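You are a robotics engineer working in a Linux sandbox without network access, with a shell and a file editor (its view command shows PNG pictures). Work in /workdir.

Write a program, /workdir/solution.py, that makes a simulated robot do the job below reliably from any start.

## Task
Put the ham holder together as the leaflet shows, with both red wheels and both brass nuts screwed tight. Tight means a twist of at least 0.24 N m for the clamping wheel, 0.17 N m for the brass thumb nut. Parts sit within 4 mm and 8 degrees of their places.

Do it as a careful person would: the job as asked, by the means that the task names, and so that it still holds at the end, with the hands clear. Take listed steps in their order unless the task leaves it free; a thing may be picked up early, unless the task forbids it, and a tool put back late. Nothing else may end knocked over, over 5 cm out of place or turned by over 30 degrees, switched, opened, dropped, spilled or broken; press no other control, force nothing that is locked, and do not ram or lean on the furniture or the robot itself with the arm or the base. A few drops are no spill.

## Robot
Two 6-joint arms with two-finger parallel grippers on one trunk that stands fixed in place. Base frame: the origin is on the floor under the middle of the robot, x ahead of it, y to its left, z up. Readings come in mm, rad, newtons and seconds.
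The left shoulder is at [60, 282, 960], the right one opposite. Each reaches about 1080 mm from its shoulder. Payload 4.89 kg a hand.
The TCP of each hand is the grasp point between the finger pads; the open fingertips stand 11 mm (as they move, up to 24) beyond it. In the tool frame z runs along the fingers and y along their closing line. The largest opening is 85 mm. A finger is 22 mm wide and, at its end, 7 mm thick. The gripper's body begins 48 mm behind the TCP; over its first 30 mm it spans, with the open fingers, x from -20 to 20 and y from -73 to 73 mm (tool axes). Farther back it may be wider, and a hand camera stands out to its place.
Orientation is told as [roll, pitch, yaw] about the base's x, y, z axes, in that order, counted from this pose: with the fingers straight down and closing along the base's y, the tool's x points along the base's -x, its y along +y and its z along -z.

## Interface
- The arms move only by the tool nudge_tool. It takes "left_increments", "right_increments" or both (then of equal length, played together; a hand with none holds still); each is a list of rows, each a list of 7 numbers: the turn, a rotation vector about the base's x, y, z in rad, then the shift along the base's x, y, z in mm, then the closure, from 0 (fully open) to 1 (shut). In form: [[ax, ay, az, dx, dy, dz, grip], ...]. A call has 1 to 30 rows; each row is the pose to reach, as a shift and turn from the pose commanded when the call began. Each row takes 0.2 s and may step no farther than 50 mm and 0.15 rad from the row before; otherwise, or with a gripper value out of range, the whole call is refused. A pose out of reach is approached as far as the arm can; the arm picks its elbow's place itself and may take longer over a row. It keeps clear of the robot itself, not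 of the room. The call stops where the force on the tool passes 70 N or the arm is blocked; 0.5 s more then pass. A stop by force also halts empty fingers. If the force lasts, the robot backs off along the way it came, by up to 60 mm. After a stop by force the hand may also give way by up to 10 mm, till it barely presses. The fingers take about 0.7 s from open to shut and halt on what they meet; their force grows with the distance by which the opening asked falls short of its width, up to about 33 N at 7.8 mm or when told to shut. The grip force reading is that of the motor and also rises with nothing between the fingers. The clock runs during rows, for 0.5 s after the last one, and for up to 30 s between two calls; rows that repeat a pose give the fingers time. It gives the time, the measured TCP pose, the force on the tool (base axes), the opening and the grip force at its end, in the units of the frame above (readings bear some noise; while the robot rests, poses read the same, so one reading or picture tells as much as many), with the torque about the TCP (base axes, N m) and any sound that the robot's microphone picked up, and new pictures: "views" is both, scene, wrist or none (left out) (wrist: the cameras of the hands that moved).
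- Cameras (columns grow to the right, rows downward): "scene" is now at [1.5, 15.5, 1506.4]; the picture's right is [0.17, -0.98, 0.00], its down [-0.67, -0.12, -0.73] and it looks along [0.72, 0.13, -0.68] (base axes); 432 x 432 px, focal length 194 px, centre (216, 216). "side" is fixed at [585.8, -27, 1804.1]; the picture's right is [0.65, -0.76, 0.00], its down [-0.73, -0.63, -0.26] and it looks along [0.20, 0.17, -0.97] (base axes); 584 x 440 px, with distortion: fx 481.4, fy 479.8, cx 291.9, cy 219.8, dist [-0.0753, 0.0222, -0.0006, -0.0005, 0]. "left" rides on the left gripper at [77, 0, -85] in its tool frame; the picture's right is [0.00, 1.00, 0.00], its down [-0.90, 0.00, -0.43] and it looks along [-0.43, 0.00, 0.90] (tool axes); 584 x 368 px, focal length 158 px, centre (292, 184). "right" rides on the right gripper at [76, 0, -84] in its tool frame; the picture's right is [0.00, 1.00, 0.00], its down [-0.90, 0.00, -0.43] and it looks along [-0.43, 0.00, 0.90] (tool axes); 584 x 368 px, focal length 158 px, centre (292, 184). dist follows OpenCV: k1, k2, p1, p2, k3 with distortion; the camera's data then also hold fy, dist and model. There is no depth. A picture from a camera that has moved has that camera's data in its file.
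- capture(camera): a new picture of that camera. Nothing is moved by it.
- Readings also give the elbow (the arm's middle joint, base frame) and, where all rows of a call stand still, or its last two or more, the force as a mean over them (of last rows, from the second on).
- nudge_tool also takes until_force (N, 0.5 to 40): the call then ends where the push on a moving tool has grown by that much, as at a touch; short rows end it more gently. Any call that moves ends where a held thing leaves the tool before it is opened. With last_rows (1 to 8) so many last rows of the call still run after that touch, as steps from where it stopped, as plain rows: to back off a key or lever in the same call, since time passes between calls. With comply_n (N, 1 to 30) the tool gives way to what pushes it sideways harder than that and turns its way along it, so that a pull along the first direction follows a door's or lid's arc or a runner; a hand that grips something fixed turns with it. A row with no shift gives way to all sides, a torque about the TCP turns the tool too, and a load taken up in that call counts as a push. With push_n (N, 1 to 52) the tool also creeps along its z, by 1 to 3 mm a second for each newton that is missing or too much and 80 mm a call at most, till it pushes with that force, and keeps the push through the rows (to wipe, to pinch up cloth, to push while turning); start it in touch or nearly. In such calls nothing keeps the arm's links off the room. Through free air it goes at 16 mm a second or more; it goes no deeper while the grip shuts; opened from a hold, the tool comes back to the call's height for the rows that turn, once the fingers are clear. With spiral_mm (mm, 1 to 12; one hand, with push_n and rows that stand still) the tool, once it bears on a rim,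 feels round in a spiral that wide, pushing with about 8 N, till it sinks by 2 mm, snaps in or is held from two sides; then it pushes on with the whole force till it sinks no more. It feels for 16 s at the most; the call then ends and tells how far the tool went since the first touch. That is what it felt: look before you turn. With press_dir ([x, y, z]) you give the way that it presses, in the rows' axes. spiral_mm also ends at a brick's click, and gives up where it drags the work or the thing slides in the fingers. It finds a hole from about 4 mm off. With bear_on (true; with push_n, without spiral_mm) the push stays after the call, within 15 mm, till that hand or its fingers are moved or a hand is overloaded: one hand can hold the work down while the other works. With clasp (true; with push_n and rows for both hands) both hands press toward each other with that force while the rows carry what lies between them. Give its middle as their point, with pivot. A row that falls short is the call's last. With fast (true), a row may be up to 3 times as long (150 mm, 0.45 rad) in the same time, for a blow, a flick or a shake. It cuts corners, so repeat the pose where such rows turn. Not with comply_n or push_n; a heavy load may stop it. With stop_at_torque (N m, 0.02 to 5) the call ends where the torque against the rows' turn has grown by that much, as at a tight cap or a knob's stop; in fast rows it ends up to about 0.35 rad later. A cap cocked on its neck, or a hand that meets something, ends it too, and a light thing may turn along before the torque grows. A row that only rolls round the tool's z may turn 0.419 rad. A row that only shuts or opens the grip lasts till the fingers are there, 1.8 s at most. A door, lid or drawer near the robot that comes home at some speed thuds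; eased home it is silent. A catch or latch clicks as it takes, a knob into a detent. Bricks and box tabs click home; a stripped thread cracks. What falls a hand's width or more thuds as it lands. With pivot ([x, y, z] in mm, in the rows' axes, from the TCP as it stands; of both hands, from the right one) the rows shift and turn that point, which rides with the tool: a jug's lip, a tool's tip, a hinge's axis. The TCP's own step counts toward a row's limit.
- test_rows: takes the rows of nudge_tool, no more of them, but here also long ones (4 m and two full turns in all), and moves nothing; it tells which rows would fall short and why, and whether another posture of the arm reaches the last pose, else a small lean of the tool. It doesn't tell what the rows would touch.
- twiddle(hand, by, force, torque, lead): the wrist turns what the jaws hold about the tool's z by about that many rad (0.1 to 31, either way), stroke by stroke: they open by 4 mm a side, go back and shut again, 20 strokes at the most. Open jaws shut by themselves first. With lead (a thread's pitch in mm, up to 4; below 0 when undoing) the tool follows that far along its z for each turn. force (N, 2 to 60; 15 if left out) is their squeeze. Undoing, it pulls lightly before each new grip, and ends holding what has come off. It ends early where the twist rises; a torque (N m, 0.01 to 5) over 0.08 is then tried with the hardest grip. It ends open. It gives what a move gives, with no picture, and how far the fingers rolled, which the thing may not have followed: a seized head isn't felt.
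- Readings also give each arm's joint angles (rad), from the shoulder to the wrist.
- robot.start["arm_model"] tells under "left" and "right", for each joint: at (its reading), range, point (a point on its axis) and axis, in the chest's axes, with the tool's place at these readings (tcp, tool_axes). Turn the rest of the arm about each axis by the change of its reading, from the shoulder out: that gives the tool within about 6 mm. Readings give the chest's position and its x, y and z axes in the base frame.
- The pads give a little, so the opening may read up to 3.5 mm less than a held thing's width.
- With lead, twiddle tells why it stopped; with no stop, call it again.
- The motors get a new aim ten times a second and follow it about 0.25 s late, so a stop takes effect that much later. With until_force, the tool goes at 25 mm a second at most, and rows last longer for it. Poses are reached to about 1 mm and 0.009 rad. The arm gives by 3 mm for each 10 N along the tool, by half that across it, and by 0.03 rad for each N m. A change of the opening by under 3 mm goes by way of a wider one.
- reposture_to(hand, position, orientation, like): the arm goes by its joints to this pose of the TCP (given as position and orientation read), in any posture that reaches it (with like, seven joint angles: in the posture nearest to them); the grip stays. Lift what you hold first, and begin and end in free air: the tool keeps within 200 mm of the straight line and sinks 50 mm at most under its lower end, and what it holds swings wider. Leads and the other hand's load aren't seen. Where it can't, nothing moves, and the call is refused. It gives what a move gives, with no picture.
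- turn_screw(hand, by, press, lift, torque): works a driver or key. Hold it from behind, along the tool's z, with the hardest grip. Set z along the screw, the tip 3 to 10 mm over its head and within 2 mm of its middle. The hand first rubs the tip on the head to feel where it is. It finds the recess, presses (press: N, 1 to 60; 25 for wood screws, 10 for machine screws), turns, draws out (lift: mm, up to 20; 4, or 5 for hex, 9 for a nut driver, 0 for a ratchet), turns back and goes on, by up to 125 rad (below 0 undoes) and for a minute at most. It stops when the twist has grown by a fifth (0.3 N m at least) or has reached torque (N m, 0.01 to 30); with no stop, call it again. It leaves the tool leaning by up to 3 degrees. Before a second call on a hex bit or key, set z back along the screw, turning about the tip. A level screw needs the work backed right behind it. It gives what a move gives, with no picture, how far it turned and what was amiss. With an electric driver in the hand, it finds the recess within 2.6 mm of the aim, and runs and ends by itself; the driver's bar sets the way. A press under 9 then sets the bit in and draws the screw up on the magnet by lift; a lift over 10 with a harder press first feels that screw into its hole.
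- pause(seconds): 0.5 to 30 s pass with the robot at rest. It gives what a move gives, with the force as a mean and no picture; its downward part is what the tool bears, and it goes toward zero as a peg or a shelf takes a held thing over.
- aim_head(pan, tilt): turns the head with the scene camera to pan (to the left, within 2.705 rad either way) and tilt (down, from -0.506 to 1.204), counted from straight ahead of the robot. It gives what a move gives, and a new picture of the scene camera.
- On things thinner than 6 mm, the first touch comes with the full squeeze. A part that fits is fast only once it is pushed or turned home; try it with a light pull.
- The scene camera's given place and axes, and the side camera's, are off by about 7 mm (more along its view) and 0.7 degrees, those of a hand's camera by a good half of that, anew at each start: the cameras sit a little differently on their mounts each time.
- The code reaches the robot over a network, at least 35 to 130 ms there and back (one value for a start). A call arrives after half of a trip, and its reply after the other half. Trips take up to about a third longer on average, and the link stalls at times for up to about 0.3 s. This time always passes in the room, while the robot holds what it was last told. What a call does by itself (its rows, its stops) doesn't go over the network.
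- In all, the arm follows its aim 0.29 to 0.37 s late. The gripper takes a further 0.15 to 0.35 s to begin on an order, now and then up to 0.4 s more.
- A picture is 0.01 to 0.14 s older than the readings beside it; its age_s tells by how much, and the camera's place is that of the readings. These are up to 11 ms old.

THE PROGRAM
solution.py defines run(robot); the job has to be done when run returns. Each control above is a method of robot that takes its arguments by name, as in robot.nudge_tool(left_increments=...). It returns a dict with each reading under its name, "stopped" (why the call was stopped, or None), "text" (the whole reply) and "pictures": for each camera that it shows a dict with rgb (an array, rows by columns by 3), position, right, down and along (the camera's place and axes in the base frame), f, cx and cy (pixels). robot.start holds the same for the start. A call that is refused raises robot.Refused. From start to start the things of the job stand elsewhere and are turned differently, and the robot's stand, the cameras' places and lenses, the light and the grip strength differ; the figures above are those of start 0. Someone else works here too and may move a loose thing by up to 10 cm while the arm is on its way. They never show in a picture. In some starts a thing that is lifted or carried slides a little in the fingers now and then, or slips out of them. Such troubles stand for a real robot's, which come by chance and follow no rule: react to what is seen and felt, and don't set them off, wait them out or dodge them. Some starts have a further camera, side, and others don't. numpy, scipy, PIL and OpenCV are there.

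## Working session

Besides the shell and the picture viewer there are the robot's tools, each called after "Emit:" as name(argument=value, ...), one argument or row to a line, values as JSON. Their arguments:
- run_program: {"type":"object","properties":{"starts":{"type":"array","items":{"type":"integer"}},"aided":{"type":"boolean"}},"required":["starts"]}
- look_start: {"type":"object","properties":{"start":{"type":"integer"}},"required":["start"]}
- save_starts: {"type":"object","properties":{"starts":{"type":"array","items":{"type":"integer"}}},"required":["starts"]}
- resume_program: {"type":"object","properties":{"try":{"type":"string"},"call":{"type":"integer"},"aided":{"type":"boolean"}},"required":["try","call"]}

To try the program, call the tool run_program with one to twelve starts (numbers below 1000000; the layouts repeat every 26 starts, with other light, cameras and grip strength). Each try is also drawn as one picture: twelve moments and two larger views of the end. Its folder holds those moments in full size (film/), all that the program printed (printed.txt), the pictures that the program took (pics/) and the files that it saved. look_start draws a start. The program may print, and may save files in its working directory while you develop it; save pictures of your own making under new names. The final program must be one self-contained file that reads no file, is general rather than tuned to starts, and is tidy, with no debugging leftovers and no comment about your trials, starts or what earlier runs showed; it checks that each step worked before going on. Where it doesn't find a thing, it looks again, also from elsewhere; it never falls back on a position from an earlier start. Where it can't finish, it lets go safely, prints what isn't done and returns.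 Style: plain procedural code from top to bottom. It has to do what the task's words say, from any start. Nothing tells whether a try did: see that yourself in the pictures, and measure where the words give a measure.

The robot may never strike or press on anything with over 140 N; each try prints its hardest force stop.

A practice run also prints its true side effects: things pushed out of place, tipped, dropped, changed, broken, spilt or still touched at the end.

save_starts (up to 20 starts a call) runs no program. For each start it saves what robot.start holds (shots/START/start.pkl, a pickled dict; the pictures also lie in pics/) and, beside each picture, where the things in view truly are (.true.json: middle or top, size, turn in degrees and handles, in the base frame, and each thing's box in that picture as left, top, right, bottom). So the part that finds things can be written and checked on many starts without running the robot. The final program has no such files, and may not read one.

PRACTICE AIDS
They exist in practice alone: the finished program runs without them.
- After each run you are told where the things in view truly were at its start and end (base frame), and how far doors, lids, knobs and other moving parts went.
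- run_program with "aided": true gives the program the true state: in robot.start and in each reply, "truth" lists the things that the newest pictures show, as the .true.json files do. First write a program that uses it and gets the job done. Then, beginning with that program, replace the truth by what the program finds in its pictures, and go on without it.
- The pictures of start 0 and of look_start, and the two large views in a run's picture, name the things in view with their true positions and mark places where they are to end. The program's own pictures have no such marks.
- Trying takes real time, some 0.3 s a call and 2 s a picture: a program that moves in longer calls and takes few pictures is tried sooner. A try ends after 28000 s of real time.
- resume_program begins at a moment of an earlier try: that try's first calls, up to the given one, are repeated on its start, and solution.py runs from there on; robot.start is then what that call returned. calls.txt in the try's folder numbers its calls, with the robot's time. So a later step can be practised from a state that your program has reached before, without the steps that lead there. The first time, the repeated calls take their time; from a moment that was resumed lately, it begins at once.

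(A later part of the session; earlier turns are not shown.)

```bash
cd /workdir && cat src/a_models.py src/b_vision.py
```

```text
"""Put the ham holder together as its leaflet shows.

The hand cameras are calibrated on the parts themselves, and every part is located by fitting
its edge model to the pictures: on the table, in the fingers and again once it is in place.
The left hand does the fitting with its fingers upright. The board is slid to where that hand
reaches all of it, and parts that lie out of its reach are first brought nearer.

Lengths are in mm, angles in rad, poses are 4 x 4 matrices in the base frame.
"""
from functools import lru_cache
from itertools import product

import cv2
import numpy as np
from scipy.fft import irfft2, rfft2
from scipy.ndimage import distance_transform_edt
from scipy.spatial import ConvexHull, cKDTree
from scipy.spatial.transform import Rotation


# ---------------------------------------------------------------- geometry

def pose(xyz=(0, 0, 0), turn=(0, 0, 0)):
    T = np.eye(4)
    T[:3, :3] = Rotation.from_rotvec(turn).as_matrix()
    T[:3, 3] = xyz
    return T


def flat(x, y, z, yaw=0.0):
    return pose((x, y, z), (0, 0, yaw))


def moved(T, points):
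    return np.asarray(points, float) @ T[:3, :3].T + T[:3, 3]


def inv(T):
    return np.linalg.inv(T)


def yaw_of(T):
    return np.arctan2(T[1, 0] - T[0, 1], T[0, 0] + T[1, 1])


def tilt_of(T):
    return np.arccos(np.clip(T[2, 2], -1, 1))


def turn_of(T):
    return Rotation.from_matrix(T[:3, :3]).as_rotvec()


def wrap(angle, period=2 * np.pi):
    return (angle + period / 2) % period - period / 2


def length(v):
    return np.linalg.norm(v, axis=-1)


def unit(v):
    return v / (length(v)[..., None] + 1e-12)


# ---------------------------------------------------------------- shapes of the parts

def box(x0, x1, y0, y1, z0, z1):
    return np.array([(x, y, z) for x in (x0, x1) for y in (y0, y1) for z in (z0, z1)], float)


def ring(r, z, x=0.0, y=0.0, n=24):
    a = np.arange(n) * 2 * np.pi / n
    return np.c_[x + r * np.cos(a), y + r * np.sin(a), np.full(n, float(z))]


def peg(r, z0, z1, x=0.0, y=0.0, chamfer=0.0, n=24):
    rings = [ring(r, z0, x, y, n), ring(r, z1 - chamfer, x, y, n), ring(r - chamfer, z1, x, y, n)]
    return np.vstack(rings)


def mirrored(half_width, corners):
    """A (y, z) profile drawn out along x, and its mirror image."""
    return [np.array([(x, side * y, z) for x in (-half_width, half_width) for y, z in corners], float)
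            for side in (1, -1)]


def planes_of(points):
    return np.unique(ConvexHull(points).equations.round(6), axis=0)


def depth_in(planes, points):
    """How far points lie inside a convex solid; below 0 they are outside."""
    return -(points @ planes[:, :3].T + planes[:, 3]).max(1)


def hull_edges(points, spacing):
    """Samples along a convex solid's edges: place, tangent, both face normals, spacing."""
    hull = ConvexHull(points)
    rows = []
    for i, (corners, others) in enumerate(zip(hull.simplices, hull.neighbors)):
        for k, j in enumerate(others):
            a, b = hull.equations[i, :3], hull.equations[j, :3]
            if i < j and a @ b < 0.9999:
                p, q = points[np.delete(corners, k)]
                n = max(1, int(length(q - p) / spacing))
                rows += [[*(p + (q - p) * (m + 0.5) / n), *unit(q - p), *a, *b, length(q - p) / n]
                         for m in range(n)]
    return np.array(rows)


def hull_skin(points, spacing):
    """Evenly strewn samples of a convex solid's surface: place and normal."""
    hull = ConvexHull(points)
    a, b, c = points[hull.simplices].transpose(1, 0, 2)
    area = np.cumsum(length(np.cross(b - a, c - a)) / 2)
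    k = np.arange(max(12, int(area[-1] / spacing ** 2))) + 0.5
    face = np.searchsorted(area, k / len(k) * area[-1])
    u, v = np.sqrt(k * 0.7549 % 1)[:, None], (k * 0.5698 % 1)[:, None]
    return np.c_[a[face] * (1 - u) + b[face] * u * (1 - v) + c[face] * u * v, hull.equations[face, :3]]


def shape(colour, pieces, studs=(), rims=(), period=2 * np.pi, spacing=2.0, hollow=False):
    """The model of a part, from convex pieces, studs on them and the rims (r, z, x, y) of holes.

    period is the turn about its upright axis after which it looks the same. A hollow part is open
    within its last rim, down to its first.
    """
    solids = [*pieces, *studs]
    planes = [planes_of(s) for s in solids]
    edges, skin = [], []
    for i, solid in enumerate(solids):
        e = hull_edges(solid, spacing if i < len(pieces) else 2.0)
        s = hull_skin(solid, 1.5 * spacing if i < len(pieces) else 4.0)
        for other in planes[:i] + planes[i + 1:]:
            e = e[depth_in(other, e[:, :3]) < -0.01]
            s = s[depth_in(other, s[:, :3]) < -0.01]
        edges.append(e)
        skin.append(s)
    for r, z, x, y in rims:
        n = int(max(12, np.pi * r))
        up = np.tile([0.0, 0.0, 1.0 if z > 0 else -1.0], (n, 1))
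        tangent = np.cross(up, ring(1, 0, n=n))
        edges.append(np.c_[ring(r, z, x, y, n), tangent, up, 0 * up, np.full(n, 2 * np.pi * r / n)])
    corners = np.vstack(solids)
    cloud = np.vstack([corners] + [s[:, :3] for s in skin])
    if hollow:
        cloud[length(cloud[:, :2]) < rims[-1][0], 2] = rims[0][1]
    return dict(colour=colour, period=period, planes=planes, solids=solids, hollow=hollow, edges=np.vstack(edges),
                skin=np.vstack(skin[:len(pieces)]), cloud=cloud, corners=corners[ConvexHull(corners).vertices],
                radius=length(corners[:, :2]).max(), height=corners[:, 2].max())


# Each part has its origin in its underside; on the board, all x axes point to the rod's end.
BOARD_TOP, BOSS_X, STUD_TOP, POST_X, ROD_TOP = 24.0, -115.0, 45.0, 140.0, 169.0
HOLE_X, ARM_STUD_X, ARM_STUD_Y, ARM_STUD_TOP = 25.0, -50.0, 60.0, 64.0
DOWEL_IN_HOLDER, ROUND = 4.0, 1e-6

SHAPES = {
    "board": shape(
        "wood", [np.vstack([box(-200 + i, 200 - i, -75 + i, 75 - i, 4.3 + z, BOARD_TOP - z)
                            for i, z in ((0, 3), (0.88, 0.88), (3, 0))])],
        studs=[box(BOSS_X - 9.8, BOSS_X + 9.8, -9.8, 9.8, BOARD_TOP, 29.5),
               peg(3.9, 29.5, STUD_TOP, BOSS_X, chamfer=0.7, n=16),
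               peg(6, BOARD_TOP, 38, POST_X - HOLE_X, chamfer=1, n=16),
               peg(4, BOARD_TOP, ROD_TOP, POST_X + HOLE_X, chamfer=0.7, n=16)], spacing=4.0),
    "dish": shape("grey", [np.vstack([ring(58, 0, n=64), ring(66, 17, n=64)])],
                  rims=[(15, 3, 0, 0), (62.5, 17, 0, 0)], period=ROUND, spacing=3.0, hollow=True),
    "cradle": shape(
        "black", [*mirrored(20, [(10.9, 0), (10.9, 4), (42, 0), (42, 4)]),
                  *mirrored(20, [(42, 0), (42, 4), (76, 42), (76, 46)]),
                  box(10.9, 20, -10.9, 10.9, 0, 4), box(-20, -10.9, -10.9, 10.9, 0, 4)], period=np.pi),
    "wheel": shape("red", [peg(17, 6.7, 20, n=48), peg(13.6, 0, 6.7, n=36)], rims=[(4.45, 20, 0, 0)], period=ROUND),
    "nut": shape("brass", [peg(12.1, 5.3, 16, n=36), peg(8.6, 0, 5.3)], rims=[(3.4, 16, 0, 0)], period=ROUND),
    "holder": shape("white", [box(-20, 20, -20, 20, 0, 20)], period=np.pi / 2),
    "dowel": shape("wood", [peg(6, 0, 32, chamfer=1)], period=ROUND, spacing=1.5),
    "post": shape("wood", [box(-45, 45, -20, 20, 0, 110)],
                  rims=[(6.4, 110, -HOLE_X, 0), (4.65, 110, HOLE_X, 0)], spacing=2.5),
    "arm": shape(
        "brown", [box(-34, 45, -20, 20, 0, 20), box(-66, -34, -75, 75, 0, 20)],
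        studs=[peg(2.9, 20, ARM_STUD_TOP, ARM_STUD_X, y, chamfer=0.5, n=12) for y in (-ARM_STUD_Y, ARM_STUD_Y)],
        rims=[(6.35, 20, -HOLE_X, 0), (4.6, 20, HOLE_X, 0)]),
    "saddle": shape("wood", mirrored(14, [(0, 0), (0, 10), (36, 26), (75, 26), (75, 0)]),
                    rims=[(3.55, 26, 0, -ARM_STUD_Y), (3.55, 26, 0, ARM_STUD_Y)], period=np.pi),
    "bar": shape(
        "black", [box(-14, 14, -16, 16, 16, 21), *mirrored(14, [(16, 16), (16, 21), (36, 0), (36, 5)]),
                  *mirrored(14, [(36, 0), (36, 5), (75, 0), (75, 5)])],
        rims=[(3.6, 5, 0, -ARM_STUD_Y), (3.6, 5, 0, ARM_STUD_Y)], period=np.pi),
}


def tip_reach(gap):
    """How far the fingertips stand beyond the TCP."""
    return float(np.interp(gap, [0, 12, 25, 38.5, 51.4, 68.2, 85.3], [24, 24.4, 24, 22.8, 20.8, 16.8, 11.2]))


def finger_solids(gap):
    """Convex solids that hold the fingers, their links and the gripper's front: what its camera sees of it.

    The hand's frame lies in the TCP, with z up along the gripper, y along the closing line
    and the camera toward -x.
    """
    tip, g, crank = -tip_reach(gap), gap / 2, 0.8 * (1 - gap / 85) - 0.12
    y, z = 30.6 + 32 * np.cos(crank), 83.5 - 32 * np.sin(crank)
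    knuckle = box(-20, 20, g - 3, g + 31, tip + 52, tip + 62)
    finger = [np.vstack([box(-11, 11, g, g + 7.5, tip, tip + 38), box(-8, 8, g, g + 14, tip + 18, tip + 38)]),
              np.vstack([box(-14, 14, g, g + 22, tip + 38, tip + 42), knuckle]),
              np.vstack([knuckle, box(-20, 20, 14, 48, 52, 95)]),
              np.vstack([box(-13, 13, g + 20, g + 31, tip + 50, tip + 62), box(-13, 13, 30, y + 9, z - 8, z + 9)])]
    return [*finger, *(s * (1, -1, 1) for s in finger), box(-20, 20, -30, 30, 48, 95)]


@lru_cache(maxsize=None)
def hand_model(gap):
    """The fingers with the gripper's body, the box on its back, the camera and the wrist."""
    solids = [*finger_solids(gap), peg(41, 88, 150, n=12), box(0, 56, -22, 22, 72, 122),
              box(-102, 0, -24, 24, 68, 128), peg(48, 150, 290, n=12)]
    return dict(planes=[planes_of(s) for s in solids], corners=np.vstack(solids))


# ---------------------------------------------------------------- what the program knows

HANDS = ("left", "right")
NOMINAL_TABLE = 740.0
state = {}       # robot, newest readings, table height, camera mounts, map of the table
things = {}      # name -> dict(kind, T, hand that holds it or None, fitted)


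def thing(kind, T):
    return dict(kind=kind, T=T, hand=None, fitted=False, astray=False)


def assembly():
    return [own for own in things.values() if own["fitted"]]


# ---------------------------------------------------------------- pictures

def camera_pose(picture):
    T = pose(picture["position"])
    T[:3, :3] = Rotation.from_matrix(np.c_[picture["right"], picture["down"], picture["along"]]).as_matrix()
    return T


def make_view(hand, picture, gap):
    told = camera_pose(picture)
    return dict(hand=hand, told=told, pose=told @ inv(state["mount"][hand]), gap=gap, f=picture["f"],
                centre=np.array([picture["cx"], picture["cy"]]) - 0.5,
                rgb=cv2.GaussianBlur(picture["rgb"].astype(np.float32), (0, 0), 0.6),
                fingers=[planes_of(solid) for solid in finger_solids(gap)])


def camera_of(view):
    return view["told"] @ state["correction"][view["hand"]]


def project(view, points):
    """Pixels of points, and whether they lie within the picture."""
    local = moved(inv(camera_of(view)), points)
    pixel = view["centre"] + view["f"] * local[..., :2] / np.maximum(local[..., 2:], 1.0)
    size = np.array(view["rgb"].shape[1::-1])
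    return pixel, (local[..., 2] > 20) & (pixel > 2).all(-1) & (pixel < size - 3).all(-1)


def sample(image, pixels):
    pixels = np.asarray(pixels, np.float32)
    if pixels.ndim == 2:
        return sample(image, pixels[:, None])[:, 0]
    return cv2.remap(image, pixels[..., 0], pixels[..., 1], cv2.INTER_LINEAR, borderMode=cv2.BORDER_REPLICATE)


def behind(points, eye, solids, margin):
    """Which points the solids, grown by margin, hide from the eye."""
    hidden = np.zeros(len(points), bool)
    for planes in solids:
        a = points @ planes[:, :3].T + planes[:, 3] - margin
        b = planes[:, :3] @ eye + planes[:, 3] - margin
        s = a / (a - b + 1e-12)
        enters = np.where((a > 0) & (b <= 0), s, 0).max(1)
        leaves = np.where((a <= 0) & (b > 0), s, 1).min(1)
        hidden |= (enters < leaves) & ~((a > 0) & (b > 0)).any(1)
    return hidden


def in_sight(view, points, own, others):
    """Which points of the thing own are in the picture and not hidden by it, the fingers or others."""
    eye = camera_of(view)[:3, 3]
    seen = project(view, points)[1]
    if not seen.any():
        return seen
    aim = unit(points[seen] - eye)
    index = np.flatnonzero(seen)
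    blockers = [(view["pose"], view["fingers"], 1.0)]
    for other in [own] + [o for o in others if o is not own]:
        model = SHAPES[other["kind"]]
        middle = moved(other["T"], [0, 0, model["height"] / 2]) - eye
        near = length(np.cross(aim, middle)).min() < np.hypot(model["radius"], model["height"] / 2)
        if near and not (model["hollow"] and (other is own or own["fitted"] or own["hand"])):
            blockers.append((other["T"], model["planes"], -0.15 if other is own else -0.5))
    for T, solids, margin in blockers:
        index = index[~behind(moved(inv(T), points[index]), moved(inv(T), eye), solids, margin)]
    seen[:] = False
    seen[index] = True
    return seen


def visible_edges(view, own, others):
    """The edge samples of a thing that show in a view: rows of its model, and which are outline."""
    edges = SHAPES[own["kind"]]["edges"]
    to_eye = moved(inv(own["T"]), camera_of(view)[:3, 3]) - edges[:, :3]
    a, b = (to_eye * edges[:, 6:9]).sum(1), (to_eye * edges[:, 9:12]).sum(1)
    rim = ~edges[:, 9:12].any(1)
    outline = np.where(rim, a > 0, a * b < 0)
    crease = (a > 0) & (b > 0) & ((edges[:, 6:9] * edges[:, 9:12]).sum(1) < 0.75)
    index = np.flatnonzero(outline | crease)
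    index = index[in_sight(view, moved(own["T"], edges[index, :3]), own, others)]
    edges, outline = edges[index], outline[index]
    if outline.any() and not outline.all():
        pixel = project(view, moved(own["T"], edges[:, :3]))[0]
        apart = outline | (cKDTree(pixel[outline]).query(pixel)[0] > 3)
        edges, outline = edges[apart], outline[apart]
    return edges, outline


def match_edges(view, own, edges, span):
    """For each edge sample, the picture's edge found across it within about span pixels."""
    points = moved(own["T"], edges[:, :3])
    pixel = project(view, points)[0]
    step = project(view, points + 0.1 * edges[:, 3:6] @ own["T"][:3, :3].T)[0] - pixel
    along = unit(step)
    across = np.c_[-along[:, 1], along[:, 0]]
    s = np.arange(-span - 1.5, span + 1.51, 0.25)
    line = pixel[:, None] + s[:, None] * across[:, None]
    profile = sum(sample(view["rgb"], line + w * along[:, None]) for w in (-0.8, 0, 0.8)) / 3
    slope, s = length(profile[:, 4:] - profile[:, :-4]), s[2:-2]
    peak = (slope[:, 1:-1] >= slope[:, 2:]) & (slope[:, 1:-1] > slope[:, :-2])
    merit = peak * np.minimum(slope[:, 1:-1], 60) * np.exp(-0.5 * (s[1:-1] / span) ** 2)
    best = merit.argmax(1) + 1
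    contrast = slope[np.arange(len(best)), best] * (merit.max(1) > 0)
    share = np.clip(slope - 0.7 * contrast[:, None], 0, None) * (abs(s - s[best, None]) < 1.01)
    offset = (share * s).sum(1) / (share.sum(1) + 1e-9)
    extent = np.minimum(length(step) * 10 * edges[:, 12], 3.0)
    return dict(points=points, across=across, offset=offset, extent=extent,
                sure=np.clip((contrast - 4) / 16, 0, 1))


def slopes(view, match, frame):
    """Change of the matched samples' offsets as they shift along and turn about the axes of frame."""
    camera = camera_of(view)
    local = moved(inv(camera), match["points"])
    n = match["across"]
    grad = np.c_[n, -(n * local[:, :2]).sum(1) / local[:, 2]] * view["f"] / local[:, 2:]
    grad = grad @ camera[:3, :3].T @ frame[:3, :3]
    return np.c_[grad, np.cross(moved(inv(frame), match["points"]), grad)]


def robust_step(J, offset, weight, stiffness, strain, scale):
    """Weighted least squares that discounts outliers, with springs to a first guess."""
    x = np.zeros(J.shape[1])
    for _ in range(8):
        w = weight / (1 + ((offset - J @ x) / scale) ** 2)
        H = J.T @ (J * w[:, None]) + np.diag(stiffness)
        x = np.linalg.solve(H, J.T @ (w * offset) - stiffness * strain)
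    return x


LYING = (30, 30, 0.01, 1e-4, 1e-4, 0.5)      # freedom of a thing that lies flat: x, y, z and the turns
PLAY = (0.4, 0.4, 1e-3, 1e-5, 1e-5, 0.008)   # that of a part on its pins


def fit(group, views, freedom=LYING, frame=None, spans=(6, 4, 2.5, 1.5, 1.5), focus=np.inf):
    """Move things as one till their edges meet those in the views; returns the share of outline found.

    freedom tells how far they may shift along and turn about the axes of frame. Edges farther
    than focus from its origin count less.
    """
    frame = pose(group[0]["T"][:3, 3]) if frame is None else frame
    stiffness, strain = 1 / np.array(freedom, float) ** 2, np.zeros(6)
    quality = 0.0
    for span in spans:
        rows = []
        for view, own in product(views, group):
            edges, outline = visible_edges(view, own, things.values())
            if len(edges) > 3:
                m = match_edges(view, own, edges, span)
                nearness = 1 / (1 + (length(m["points"] - frame[:3, 3]) / focus) ** 3)
                rows.append(np.c_[slopes(view, m, frame), m["offset"], m["sure"], m["extent"], outline, nearness])
        if not rows:
            return 0.0
        rows = np.vstack(rows)
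        J, (offset, sure, extent, outline, nearness) = rows[:, :6], rows[:, 6:].T
        x = robust_step(J, offset, sure * extent * nearness * (0.3 + 0.7 * outline), stiffness, strain, span / 3.5)
        strain += x
        for own in group:
            own["T"] = frame @ pose(x[:3], x[3:]) @ inv(frame) @ own["T"]
        found = (abs(offset - J @ x) < 0.9) * np.minimum(2 * sure, 1)
        quality = (found * extent * outline).sum() / ((extent * outline).sum() + 5)
    return quality


def calibrate(views, spans):
    """Fit the cameras' mounts, the table's height and the places of all things to the views at once."""
    lying = [own for own in things.values() if own["kind"] != "dowel"]
    size = 13 + 3 * len(lying)
    stiffness = 1 / np.array(2 * [6, 6, 10, 0.02, 0.02, 0.02] + [30] + len(lying) * [30, 30, 0.5]) ** 2
    strain = np.zeros(size)
    for span in spans:
        rows = []
        for view in views:
            first = 6 * HANDS.index(view["hand"])
            for k, own in enumerate(lying):
                edges, outline = visible_edges(view, own, things.values())
                if len(edges) > 3:
                    m = match_edges(view, own, edges, span)
                    J = np.zeros((len(edges), size))
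                    J[:, first:first + 6] = -slopes(view, m, camera_of(view))
                    J[:, [13 + 3 * k, 14 + 3 * k, 12, 15 + 3 * k]] = \
                        slopes(view, m, pose(own["T"][:3, 3]))[:, [0, 1, 2, 5]]
                    rows.append(np.c_[J, m["offset"], m["sure"] * m["extent"] * (0.3 + 0.7 * outline)])
        rows = np.vstack(rows)
        x = robust_step(rows[:, :size], rows[:, -2], rows[:, -1], stiffness, strain, span / 3.5)
        strain[:13] += x[:13]
        for hand, dx in zip(HANDS, x[:12].reshape(2, 6)):
            state["correction"][hand] = state["correction"][hand] @ pose(dx[:3], dx[3:])
        state["table"] += x[12]
        for own, (dx, dy, turn) in zip(lying, x[13:].reshape(-1, 3)):
            own["T"] = pose((dx, dy, x[12])) @ own["T"] @ flat(0, 0, 0, turn)
```

```bash
cd /workdir && cat src/c_search.py src/d_motion.py
```

```text
# ---------------------------------------------------------------- searching by colour

CELL = 3.0
MAP_X, MAP_Y = 520 + CELL * np.arange(240), -510 + CELL * np.arange(480)
MAP = np.dstack([*np.meshgrid(MAP_X, MAP_Y, indexing="ij"), np.zeros((len(MAP_X), len(MAP_Y)))])


def ramp(value, start, end):
    return np.clip((value - start) / (end - start), 0, 1)


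def paint(view, corners, mask):
    """Mark in mask what a convex solid covers in the picture."""
    pixel, inside = project(view, corners)
    if inside.any():
        cv2.fillConvexPoly(mask, cv2.convexHull(np.clip(pixel, -3000, 3000).astype(np.int32)), 1)


def colours_of(view):
    """How well each pixel matches each colour, judged against the blue of the table."""
    if "colours" not in view:
        rgb = view["rgb"]
        blue = rgb[(rgb[..., 2] > 1.25 * rgb[..., 0]) & (rgb[..., 2] > 40)]
        if len(blue) > 3000:
            state["blue"][view["hand"]] = np.median(blue, 0)
        r, g, b = np.log((rgb + 8) / (state["blue"][view["hand"]] + 8)).transpose(2, 0, 1).astype(np.float32)
        warm, green, light = r - b, g - (r + b) / 2, (r + g + b) / 3
        neutral, tinted = ramp(warm, 0.12, 0.25) * ramp(warm, 0.75, 0.6), ramp(warm, 0.5, 0.7)
        glare = ramp(rgb[..., :2].min(-1), 215, 245)
        hand = np.zeros(rgb.shape[:2], np.uint8)
        for solid in finger_solids(view["gap"]):
            paint(view, moved(view["pose"], np.minimum(solid, (99, 99, 80))), hand)
        view["colours"] = dict(
            table=ramp(warm, 0.22, 0.12) * ramp(abs(green), 0.12, 0.06),
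            black=neutral * ramp(light, 0.25, -0.1), grey=neutral * ramp(light, -0.35, -0.05),
            white=neutral * ramp(light, 0, 0.25), red=ramp(green, -0.1, -0.2),
            wood=tinted * ramp(green, 0, 0.03) * ramp(green, 0.22, 0.15),
            brown=tinted * ramp(green, 0.04, 0.01) * ramp(green, -0.16, -0.1),
            brass=np.maximum(ramp(warm, 0.3, 0.5) * ramp(green, 0.08, 0.15), 0.7 * glare),
            open=1 - hand.astype(np.float32))
    return view["colours"]


def on_level(view, image, z):
    """A picture as it falls on the map at height z, and how much each cell of that counts."""
    camera = camera_of(view)
    if "weight" not in view:
        ray = MAP + (0, 0, state["table"]) - camera[:3, 3]
        steep = np.clip(-100 * ray[..., 2] / (ray ** 2).sum(-1), 0, 1)
        view["weight"] = (steep ** 2 * (ray @ camera[:3, 2] > 20)).astype(np.float32)
    lens = np.c_[np.eye(3)[:, :2] * view["f"], [*view["centre"], 1]]
    cells = np.array([[0, CELL, MAP_X[0]], [CELL, 0, MAP_Y[0]], [0, 0, z], [0, 0, 1]])
    shown, seen = (cv2.warpPerspective(np.float32(layer), lens @ inv(camera)[:3] @ cells, MAP.shape[1::-1],
                                       flags=cv2.INTER_LINEAR | cv2.WARP_INVERSE_MAP)
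                   for layer in (image, colours_of(view)["open"]))
    return shown, seen * view["weight"]


def covered_by(view, known):
    """The pixels of a view that these things cover."""
    mask = np.zeros(view["rgb"].shape[:2], np.uint8)
    for own in known:
        for solid in SHAPES[own["kind"]]["solids"]:
            paint(view, moved(own["T"], solid), mask)
    return cv2.dilate(mask, np.ones((3, 3)))


ALIKE = {"wood": "wood brass", "white": "white grey brass", "grey": "grey white black brass",
         "black": "black grey", "brown": "brown wood", "red": "red", "brass": "brass"}


def unexplained(view, colour, own):
    """Where a view shows a colour that none of the other known things accounts for."""
    alike = [o for o in things.values() if o is not own and colour in ALIKE[SHAPES[o["kind"]]["colour"]]]
    return colours_of(view)[colour] * (1 - covered_by(view, alike))


def top_view(model, T, x, y):
    """The height of a model's top over points of the map; -inf beside it."""
    top = np.full(x.shape, -np.inf)
    for planes in model["planes"]:
        a, b, c, d = (planes @ inv(T)).T[..., None, None]
        z = -(a * x + b * y + d) / np.where(abs(c) < 1e-6, 1e-6, c)
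        upper, lower = np.where(c > -1e-6, z, np.inf).min(0), np.where(c <= -1e-6, z, -np.inf).max(0)
        top = np.maximum(top, np.where(upper > lower, upper, -np.inf))
    return top


def candidates(own, views, rest, count=3):
    """The likeliest poses of a thing that lies as rest does, by its colour and its shape from above."""
    model = SHAPES[own["kind"]]
    radius = length(moved(rest, model["corners"])[:, :2]).max()
    cells = int(radius / CELL) + 5
    x, y = np.mgrid[-cells:cells + 1, -cells:cells + 1] * CELL
    top = np.maximum(top_view(model, rest, x, y), 0).astype(np.float32)
    around = cv2.dilate(top, np.ones((9, 9))) * (cv2.dilate(top, np.ones((3, 3))) == 0)
    weights = (top > 0) / (top > 0).sum() - 0.6 * (around > 0) / (around > 0).sum()
    level = np.round((top + around) / 8) * 8
    images = [unexplained(view, model["colour"], own) for view in views]
    layers = []
    for z in np.unique(level):
        if abs(weights[level == z]).sum() > 0.03:
            shown, weight = np.stack([on_level(v, image, z) for v, image in zip(views, images)], 1)
            layer = (shown * weight).sum(0) / (weight.sum(0) + 0.003)
            layers.append((rfft2(layer), np.float32(weights * (level == z))))
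    period = model["period"] if tilt_of(rest) < 0.1 else 2 * np.pi
    yaws = np.arange(0, period, min(0.4, 12 / radius))
    scores = []
    for yaw in yaws:
        turn = cv2.getRotationMatrix2D((cells, cells), np.degrees(yaw), 1)
        spectrum = sum(layer * rfft2(cv2.warpAffine(kernel, turn, kernel.shape), MAP.shape[:2]).conj()
                       for layer, kernel in layers)
        scores.append(np.roll(irfft2(spectrum), (cells, cells), (0, 1)))
    score, best_yaw = np.max(scores, 0) * state["over_table"], yaws[np.argmax(scores, 0)]
    found = []
    for _ in range(count):
        cell = np.unravel_index(score.argmax(), score.shape)
        found.append((score[cell], flat(*MAP[cell][:2], 0, best_yaw[cell]) @ rest))
        score[length(MAP - MAP[cell]) < min(radius, 25)] = 0
    return found


def colour_share(own, views):
    """The share of a thing's surface, as the views see it, that has its colour."""
    model = SHAPES[own["kind"]]
    skin = model["skin"][::len(model["skin"]) // 300 + 1]
    points, normals = moved(own["T"], skin[:, :3]), skin[:, 3:] @ own["T"][:3, :3].T
    shown = [np.zeros(4)]
    for view in views:
        facing = points[(unit(camera_of(view)[:3, 3] - points) * normals).sum(1) > 0.3]
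        pixel = project(view, facing[in_sight(view, facing, own, things.values())])[0]
        if len(pixel):
            shown.append(sample(colours_of(view)[model["colour"]], pixel))
    return np.concatenate(shown).mean()


def freedom_of(own):
    standing_round = SHAPES[own["kind"]]["period"] == ROUND and abs(own["T"][2, 2]) > 0.9
    return LYING[:5] + (1e-4,) if standing_round else LYING


def best_views(own, views, count=3):
    """The views that show most of a thing."""
    corners = moved(own["T"], SHAPES[own["kind"]]["corners"])

    def worth(view):
        return project(view, corners)[1].mean() / length(camera_of(view)[:3, 3] - own["T"][:3, 3])

    return sorted(views, key=worth)[-count:]


def locate(own, views, rests):
    """Find a thing anywhere on the table; returns how well the best pose matches, from 0 to 1."""
    found = sorted((c for rest in rests for c in candidates(own, views, rest)), key=lambda c: -c[0])
    best = (0.0, own["T"])
    for score, T in found[:5]:
        if score > max(0.15, 0.7 * found[0][0]):
            for flip in (0, np.pi) if own["kind"] in ("board", "post") else (0,):
                own["T"] = T @ flat(0, 0, 0, flip)
                quality = fit([own], best_views(own, views), freedom_of(own))
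                best = max(best, (0.7 * quality + 0.3 * score, own["T"]), key=lambda b: b[0])
    own["T"] = best[1]
    return best[0]


FOUND = 0.65


def shown_well(own, view):
    """Whether a view shows most of a thing from near by."""
    skin = SHAPES[own["kind"]]["skin"]
    points = moved(own["T"], skin[::len(skin) // 60 + 1, :3])
    near = length(camera_of(view)[:3, 3] - own["T"][:3, 3]) < 380
    return near and in_sight(view, points, own, things.values()).mean() > 0.3 and project(view, points)[1].mean() > 0.9


def search(own, views):
    """Find a thing that has gone astray; whatever sits on or in it has gone with it."""
    before, dowel = own["T"], things["dowel"]
    riders = [o for o in things.values() if o is not own and (o["fitted"] and own["kind"] == "board"
              or o is dowel and own["kind"] == "holder" and length((dowel["T"] - before)[:3, 3]) < 8)]
    if own is dowel:
        own["T"] = raised(things["holder"]["T"], DOWEL_IN_HOLDER)
        quality = fit([own], best_views(own, views), freedom_of(own), spans=(3, 2, 1.5)) + 0.2
    else:
        quality = locate(own, views, [flat(0, 0, state["table"])])
    trace("  search", own["kind"], quality, before[:3, 3], own["T"][:3, 3])
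    own["astray"] = quality < FOUND
    if own["astray"]:
        own["T"] = before
    for rider in riders:
        rider["T"] = own["T"] @ inv(before) @ rider["T"]


def review(views):
    """Check the loose things that the views show well, and search the views for those that are gone."""
    for own in things.values():
        if not (own["hand"] or own["fitted"] or own["astray"] or own["kind"] == "dowel"):
            showing, before = [view for view in views if shown_well(own, view)], own["T"]
            if showing:
                quality = fit([own], best_views(own, showing, 2), freedom_of(own), spans=(3, 1.5))
                own.update(astray=quality < 0.4, T=before)
                if quality < 0.6: trace("  review", own["kind"], quality)
    for own in things.values():
        if own["astray"] and not own["hand"]:
            search(own, views)


# ---------------------------------------------------------------- the map of the table

def bare_table(views):
    """The cells of the map where any of the views shows the table itself."""
    bare = np.zeros(MAP.shape[:2], bool)
    for view in views:
        shown, weight = on_level(view, cv2.erode(colours_of(view)["table"], np.ones((2, 2))), state["table"])
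        bare |= (shown > 0.7) & (weight > 0.004)
    return bare


def largest_patch(mask):
    """The rectangle round the largest connected patch of a mask."""
    count, labels, stats, _ = cv2.connectedComponentsWithStats(np.uint8(mask))
    patch = np.zeros(mask.shape, np.uint8)
    if count > 1:
        cells = cv2.findNonZero(np.uint8(labels == 1 + stats[1:, cv2.CC_STAT_AREA].argmax()))
        cv2.fillConvexPoly(patch, np.int32(cv2.boxPoints(cv2.minAreaRect(cells)).round()), 1)
    return patch > 0


def map_the_table(views):
    solid = cv2.morphologyEx(np.uint8(bare_table(views)), cv2.MORPH_OPEN, np.ones((5, 5)))
    state["over_table"] = largest_patch(solid)


def map_the_leaflet(views):
    """Take the large patch of the table that something other than a part hides for a steep heap."""
    masks = [cv2.dilate(covered_by(view, things.values()), np.ones((5, 5))) for view in views]
    hidden, weight = np.stack([on_level(view, mask, state["table"]) for view, mask in zip(views, masks)], 1)
    behind_part = np.take_along_axis(hidden, weight.argmax(0)[None], 0)[0] > 0.5
    unknown = state["over_table"] & ~bare_table(views) & ~behind_part
    heap = largest_patch(cv2.morphologyEx(np.uint8(unknown), cv2.MORPH_OPEN, np.ones((9, 9))))
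    height = np.minimum(4 * distance_transform_edt(heap) * CELL, 300)
    state["clear"] = state["over_table"] & ~heap
    state["leaflet"] = (MAP + (state["table"] + height)[..., None] * (0, 0, 1))[::3, ::3][heap[::3, ::3]]


def footprint(own):
    mask = np.zeros(MAP.shape[:2], np.uint8)
    for solid in SHAPES[own["kind"]]["solids"]:
        cells = (moved(own["T"], solid)[:, 1::-1] - MAP[0, 0, 1::-1]) / CELL
        cv2.fillConvexPoly(mask, cv2.convexHull(np.round(cells).astype(np.int32)), 1)
    return mask > 0


def at_map(image, points):
    cells = np.round((points[..., :2] - MAP[0, 0, :2]) / CELL).astype(int)
    return image[np.clip(cells[..., 0], 0, len(MAP_X) - 1), np.clip(cells[..., 1], 0, len(MAP_Y) - 1)]


def free_space(*without):
    """For each cell of the map, the distance to the table's edge or to the nearest thing."""
    free = state["clear"].copy()
    for own in things.values():
        if not own["hand"] and not any(own is other for other in without):
            free &= ~footprint(own)
    return distance_transform_edt(free) * CELL


# ---------------------------------------------------------------- the arms

class Trouble(Exception):
    """A step went wrong; the message says how."""


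SIDE = {"left": 1, "right": -1}
SHOULDER = {hand: np.array([60.0, 420.0 * side, 960.0]) for hand, side in SIDE.items()}
ARM_SPAN, WRIST_OFFSET, WRIST_LINK, HAND_LENGTH, FULL_GAP = 817.0, 133.0, 100.0, 242.0, 85.3


def reading(hand, name):
    return np.array(state["readings"][f"{hand}_{name}"], float)


def hand_pose(hand):
    T = pose(reading(hand, "position"))
    T[:3, :3] = Rotation.from_euler("xyz", reading(hand, "orientation")).as_matrix()
    return T


def load_of(hand):
    return next((own for own in things.values() if own["hand"] == hand), None)


def command(control, **arguments):
    reply = getattr(state["robot"], control)(**arguments)
    state["readings"].update(reply)
    for own in things.values():
        if own["hand"]:
            own["T"] = hand_pose(own["hand"]) @ own["in_hand"]
            if "left the tool" in (reply["stopped"] or "") or reading(own["hand"], "finger_gap") < own["gap"] - 4:
                own.update(hand=None, astray=True, T=flat(*own["T"][:2, 3], state["table"], yaw_of(own["T"])))
                raise Trouble("it has slipped out of the fingers")
    return reply


def felt(hand):
    """The force and torque on a hand at rest."""
    command("pause", seconds=0.5)
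    return np.r_[reading(hand, "ft_force"), reading(hand, "torque")]


def look(hand):
    picture = state["robot"].capture(camera=hand)["pictures"][hand]
    return make_view(hand, picture, float(reading(hand, "finger_gap")))


def raised(T, height):
    return pose((0, 0, height)) @ T


def way(corners, step):
    """Poses along a path. The yaw is never taken the short way round, where the wrist has its stop."""
    coordinates = [np.r_[T[:3, 3], turn_of(flat(0, 0, 0, -yaw_of(T)) @ T)[:2], yaw_of(T)] for T in corners]
    poses = []
    for a, b in zip(coordinates, coordinates[1:]):
        n = int(max(length(b[:3] - a[:3]) / step, length(b[3:] - a[3:]) / 0.125)) + 1
        poses += [flat(*c[:3], c[5]) @ pose(turn=(c[3], c[4], 0)) for c in np.linspace(a, b, n + 1)[1:]]
    return poses


def follow(hand, poses, **options):
    """Take a hand through poses; returns why it stopped, or None."""
    while poses:
        here, batch, poses = hand_pose(hand), poses[:28], poses[28:]
        if length(batch[0][:3, 3] - here[:3, 3]) > 49 or length(turn_of(batch[0] @ inv(here))) > 0.148:
            return "it fell short"
        rows = [[*turn_of(T @ inv(here)).tolist(), *(T - here)[:3, 3].tolist(), state["grip"][hand]]
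                for T in batch]
        stopped = command("nudge_tool", **{f"{hand}_increments": rows}, **options)["stopped"]
        if stopped:
            return stopped
    return None


def move(hand, *corners, step=40, **options):
    """Move a hand along straight lines."""
    return follow(hand, way([hand_pose(hand), *corners], step), **options)


def set_opening(hand, opening):
    """Open or shut the fingers; returns the gap they come to."""
    state["grip"][hand] = float(np.clip(1 - opening / FULL_GAP, 0, 1))
    command("nudge_tool", **{f"{hand}_increments": [[0.0] * 6 + [state["grip"][hand]]] * 2})
    return float(reading(hand, "finger_gap"))


def home_in(hand, goal, tolerance=0.55):
    """Correct the hand till it, or the underside of what it holds, stands at goal.

    The arm moves in steps of about a millimetre and half a degree, which sets the tolerance.
    """
    load = load_of(hand)
    point = load["in_hand"][:3, 3] if load else np.zeros(3)
    for _ in range(5):
        here = hand_pose(hand)
        error = moved(goal, point) - moved(here, point)
        if abs(turn_of(goal @ inv(here))).max() > 0.007:
            move(hand, goal, step=10)
        elif abs(error * (1, 1, 0.6)).max() > tolerance:
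            move(hand, pose(error) @ here, step=10)
        else:
            return


# ---------------------------------------------------------------- reach and room

def arm_at(hand, H):
    """For a pose of the hand: the joints from wrist to shoulder, the reach to spare and the wrist's roll."""
    shoulder, wrist = SHOULDER[hand], moved(H, [0, 0, HAND_LENGTH])
    x, y, _ = wrist - shoulder
    heading = np.arctan2(y, x) + SIDE[hand] * np.arcsin(min(1, WRIST_OFFSET / np.hypot(x, y)))
    across = np.array([-np.sin(heading), np.cos(heading), 0])
    link = unit(np.cross(across, H[:3, 2]))
    housing = wrist - WRIST_LINK * link
    forearm = housing + SIDE[hand] * WRIST_OFFSET * across
    roll = np.arctan2(-H[:3, 1] @ link, H[:3, 0] @ link)
    return [wrist, housing, forearm, shoulder], ARM_SPAN - length(forearm - shoulder), roll


def spare_reach(hand, H):
    """How much farther the arm could stretch at this pose; below 0 it is not to be used."""
    _, spare, roll = arm_at(hand, H)
    wound_up = abs(roll) > 2.9 or abs(yaw_of(H)) > 3.08 or abs(roll - yaw_of(H)) > 2
    return -100.0 if wound_up else spare - 4


def spare_upright(x, y, z):
    """The same for the left hand, upright, at many points at once."""
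    shoulder = SHOULDER["left"]
    level = np.sqrt(ARM_SPAN ** 2 - (z + HAND_LENGTH - shoulder[2]) ** 2)
    return np.hypot(level + WRIST_LINK, WRIST_OFFSET) - np.hypot(x - shoulder[0], y - shoulder[1]) - 4


def drawn_in(hand, H):
    """The pose, drawn toward the shoulder as far as is needed to reach it."""
    for _ in range(3):
        joints, spare, _ = arm_at(hand, H)
        H = pose(unit((joints[3] - joints[2]) * (1, 1, 0)) * max(0, 6 - spare)) @ H
    return H


def obstacles(*without):
    clouds = [moved(own["T"], SHAPES[own["kind"]]["cloud"]) for own in things.values()
              if not own["hand"] and not any(own is other for other in without)]
    return np.vstack(clouds + [state["leaflet"]])


def lowest_of(T, model):
    return moved(T, model["corners"])[:, 2].min()


def distance_to(T, model, cloud, limit=30.0):
    """The distance from a model at pose T to a cloud of points, up to limit."""
    local = moved(inv(T), cloud[cloud[:, 2] > lowest_of(T, model) - limit])
    near = ((local > model["corners"].min(0) - limit) & (local < model["corners"].max(0) + limit)).all(1)
    if not near.any():
        return limit
    return min(limit, *(-depth_in(planes, local[near]).max() for planes in model["planes"]))


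def room(hand, H, gap, cloud):
    """The least distance from the hand and its arm to a cloud of points; below 0 they meet."""
    model = hand_model(round(gap))
    if lowest_of(H, model) < state["table"] + 0.5:
        return -1.0
    least = distance_to(H, model, cloud)
    joints = arm_at(hand, H)[0]
    for a, b in zip(joints, joints[1:]):
        lowest = min(a[2], b[2]) - 55
        high = cloud[cloud[:, 2] > lowest - 30] - a
        share = np.clip(high @ (b - a) / length(b - a) ** 2, 0, 1)
        least = min(least, lowest - state["table"], length(high - share[:, None] * (b - a)).min(initial=99) - 55)
    return least


def free_way(hand, goal, gap):
    """The corners of the lowest way to goal that keeps clear of everything: up, across and down."""
    load, cloud, start = load_of(hand), obstacles(), hand_pose(hand)

    def room_at(H):
        if not load:
            return room(hand, H, gap, cloud)
        T, model = H @ load["in_hand"], SHAPES[load["kind"]]
        return min(room(hand, H, gap, cloud), distance_to(T, model, cloud), lowest_of(T, model) - state["table"])

    tight = min(3, room_at(start) - 1.5, room_at(goal) - 1.5)
    for margin, rise in product((12 if load else 22, 6), range(0, 300, 9)):
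        z = max(start[2, 3], goal[2, 3]) + rise
        up, across = (drawn_in(hand, raised(T, z - T[2, 3])) for T in (start, goal))
        legs = ((up, across, margin), (start, up, tight), (across, goal, tight))
        if all(room_at(H) > least for a, b, least in legs for H in way([a, b], 12)):
            return [b for a, b in ((start, up), (up, across)) if abs(a - b).max() > 1e-3] + [goal]
    raise Trouble("there is no free way for the hand")


def travel(hand, goal, opening=None):
    corners = free_way(hand, goal, max(float(reading(hand, "finger_gap")), opening or 0))
    if opening is not None:
        state["grip"][hand] = 1 - opening / FULL_GAP
    stopped = move(hand, *corners, step=30 if load_of(hand) else 45)
    if stopped or length((hand_pose(hand) - goal)[:3, 3]) > 15:
        raise Trouble(f"the {hand} hand did not get through: {stopped}")


def park(hand):
    place = flat(540, 430 if hand == "left" else -300, state["table"] + 280)
    if length((hand_pose(hand) - place)[:3, 3]) > 20:
        travel(hand, place)
```

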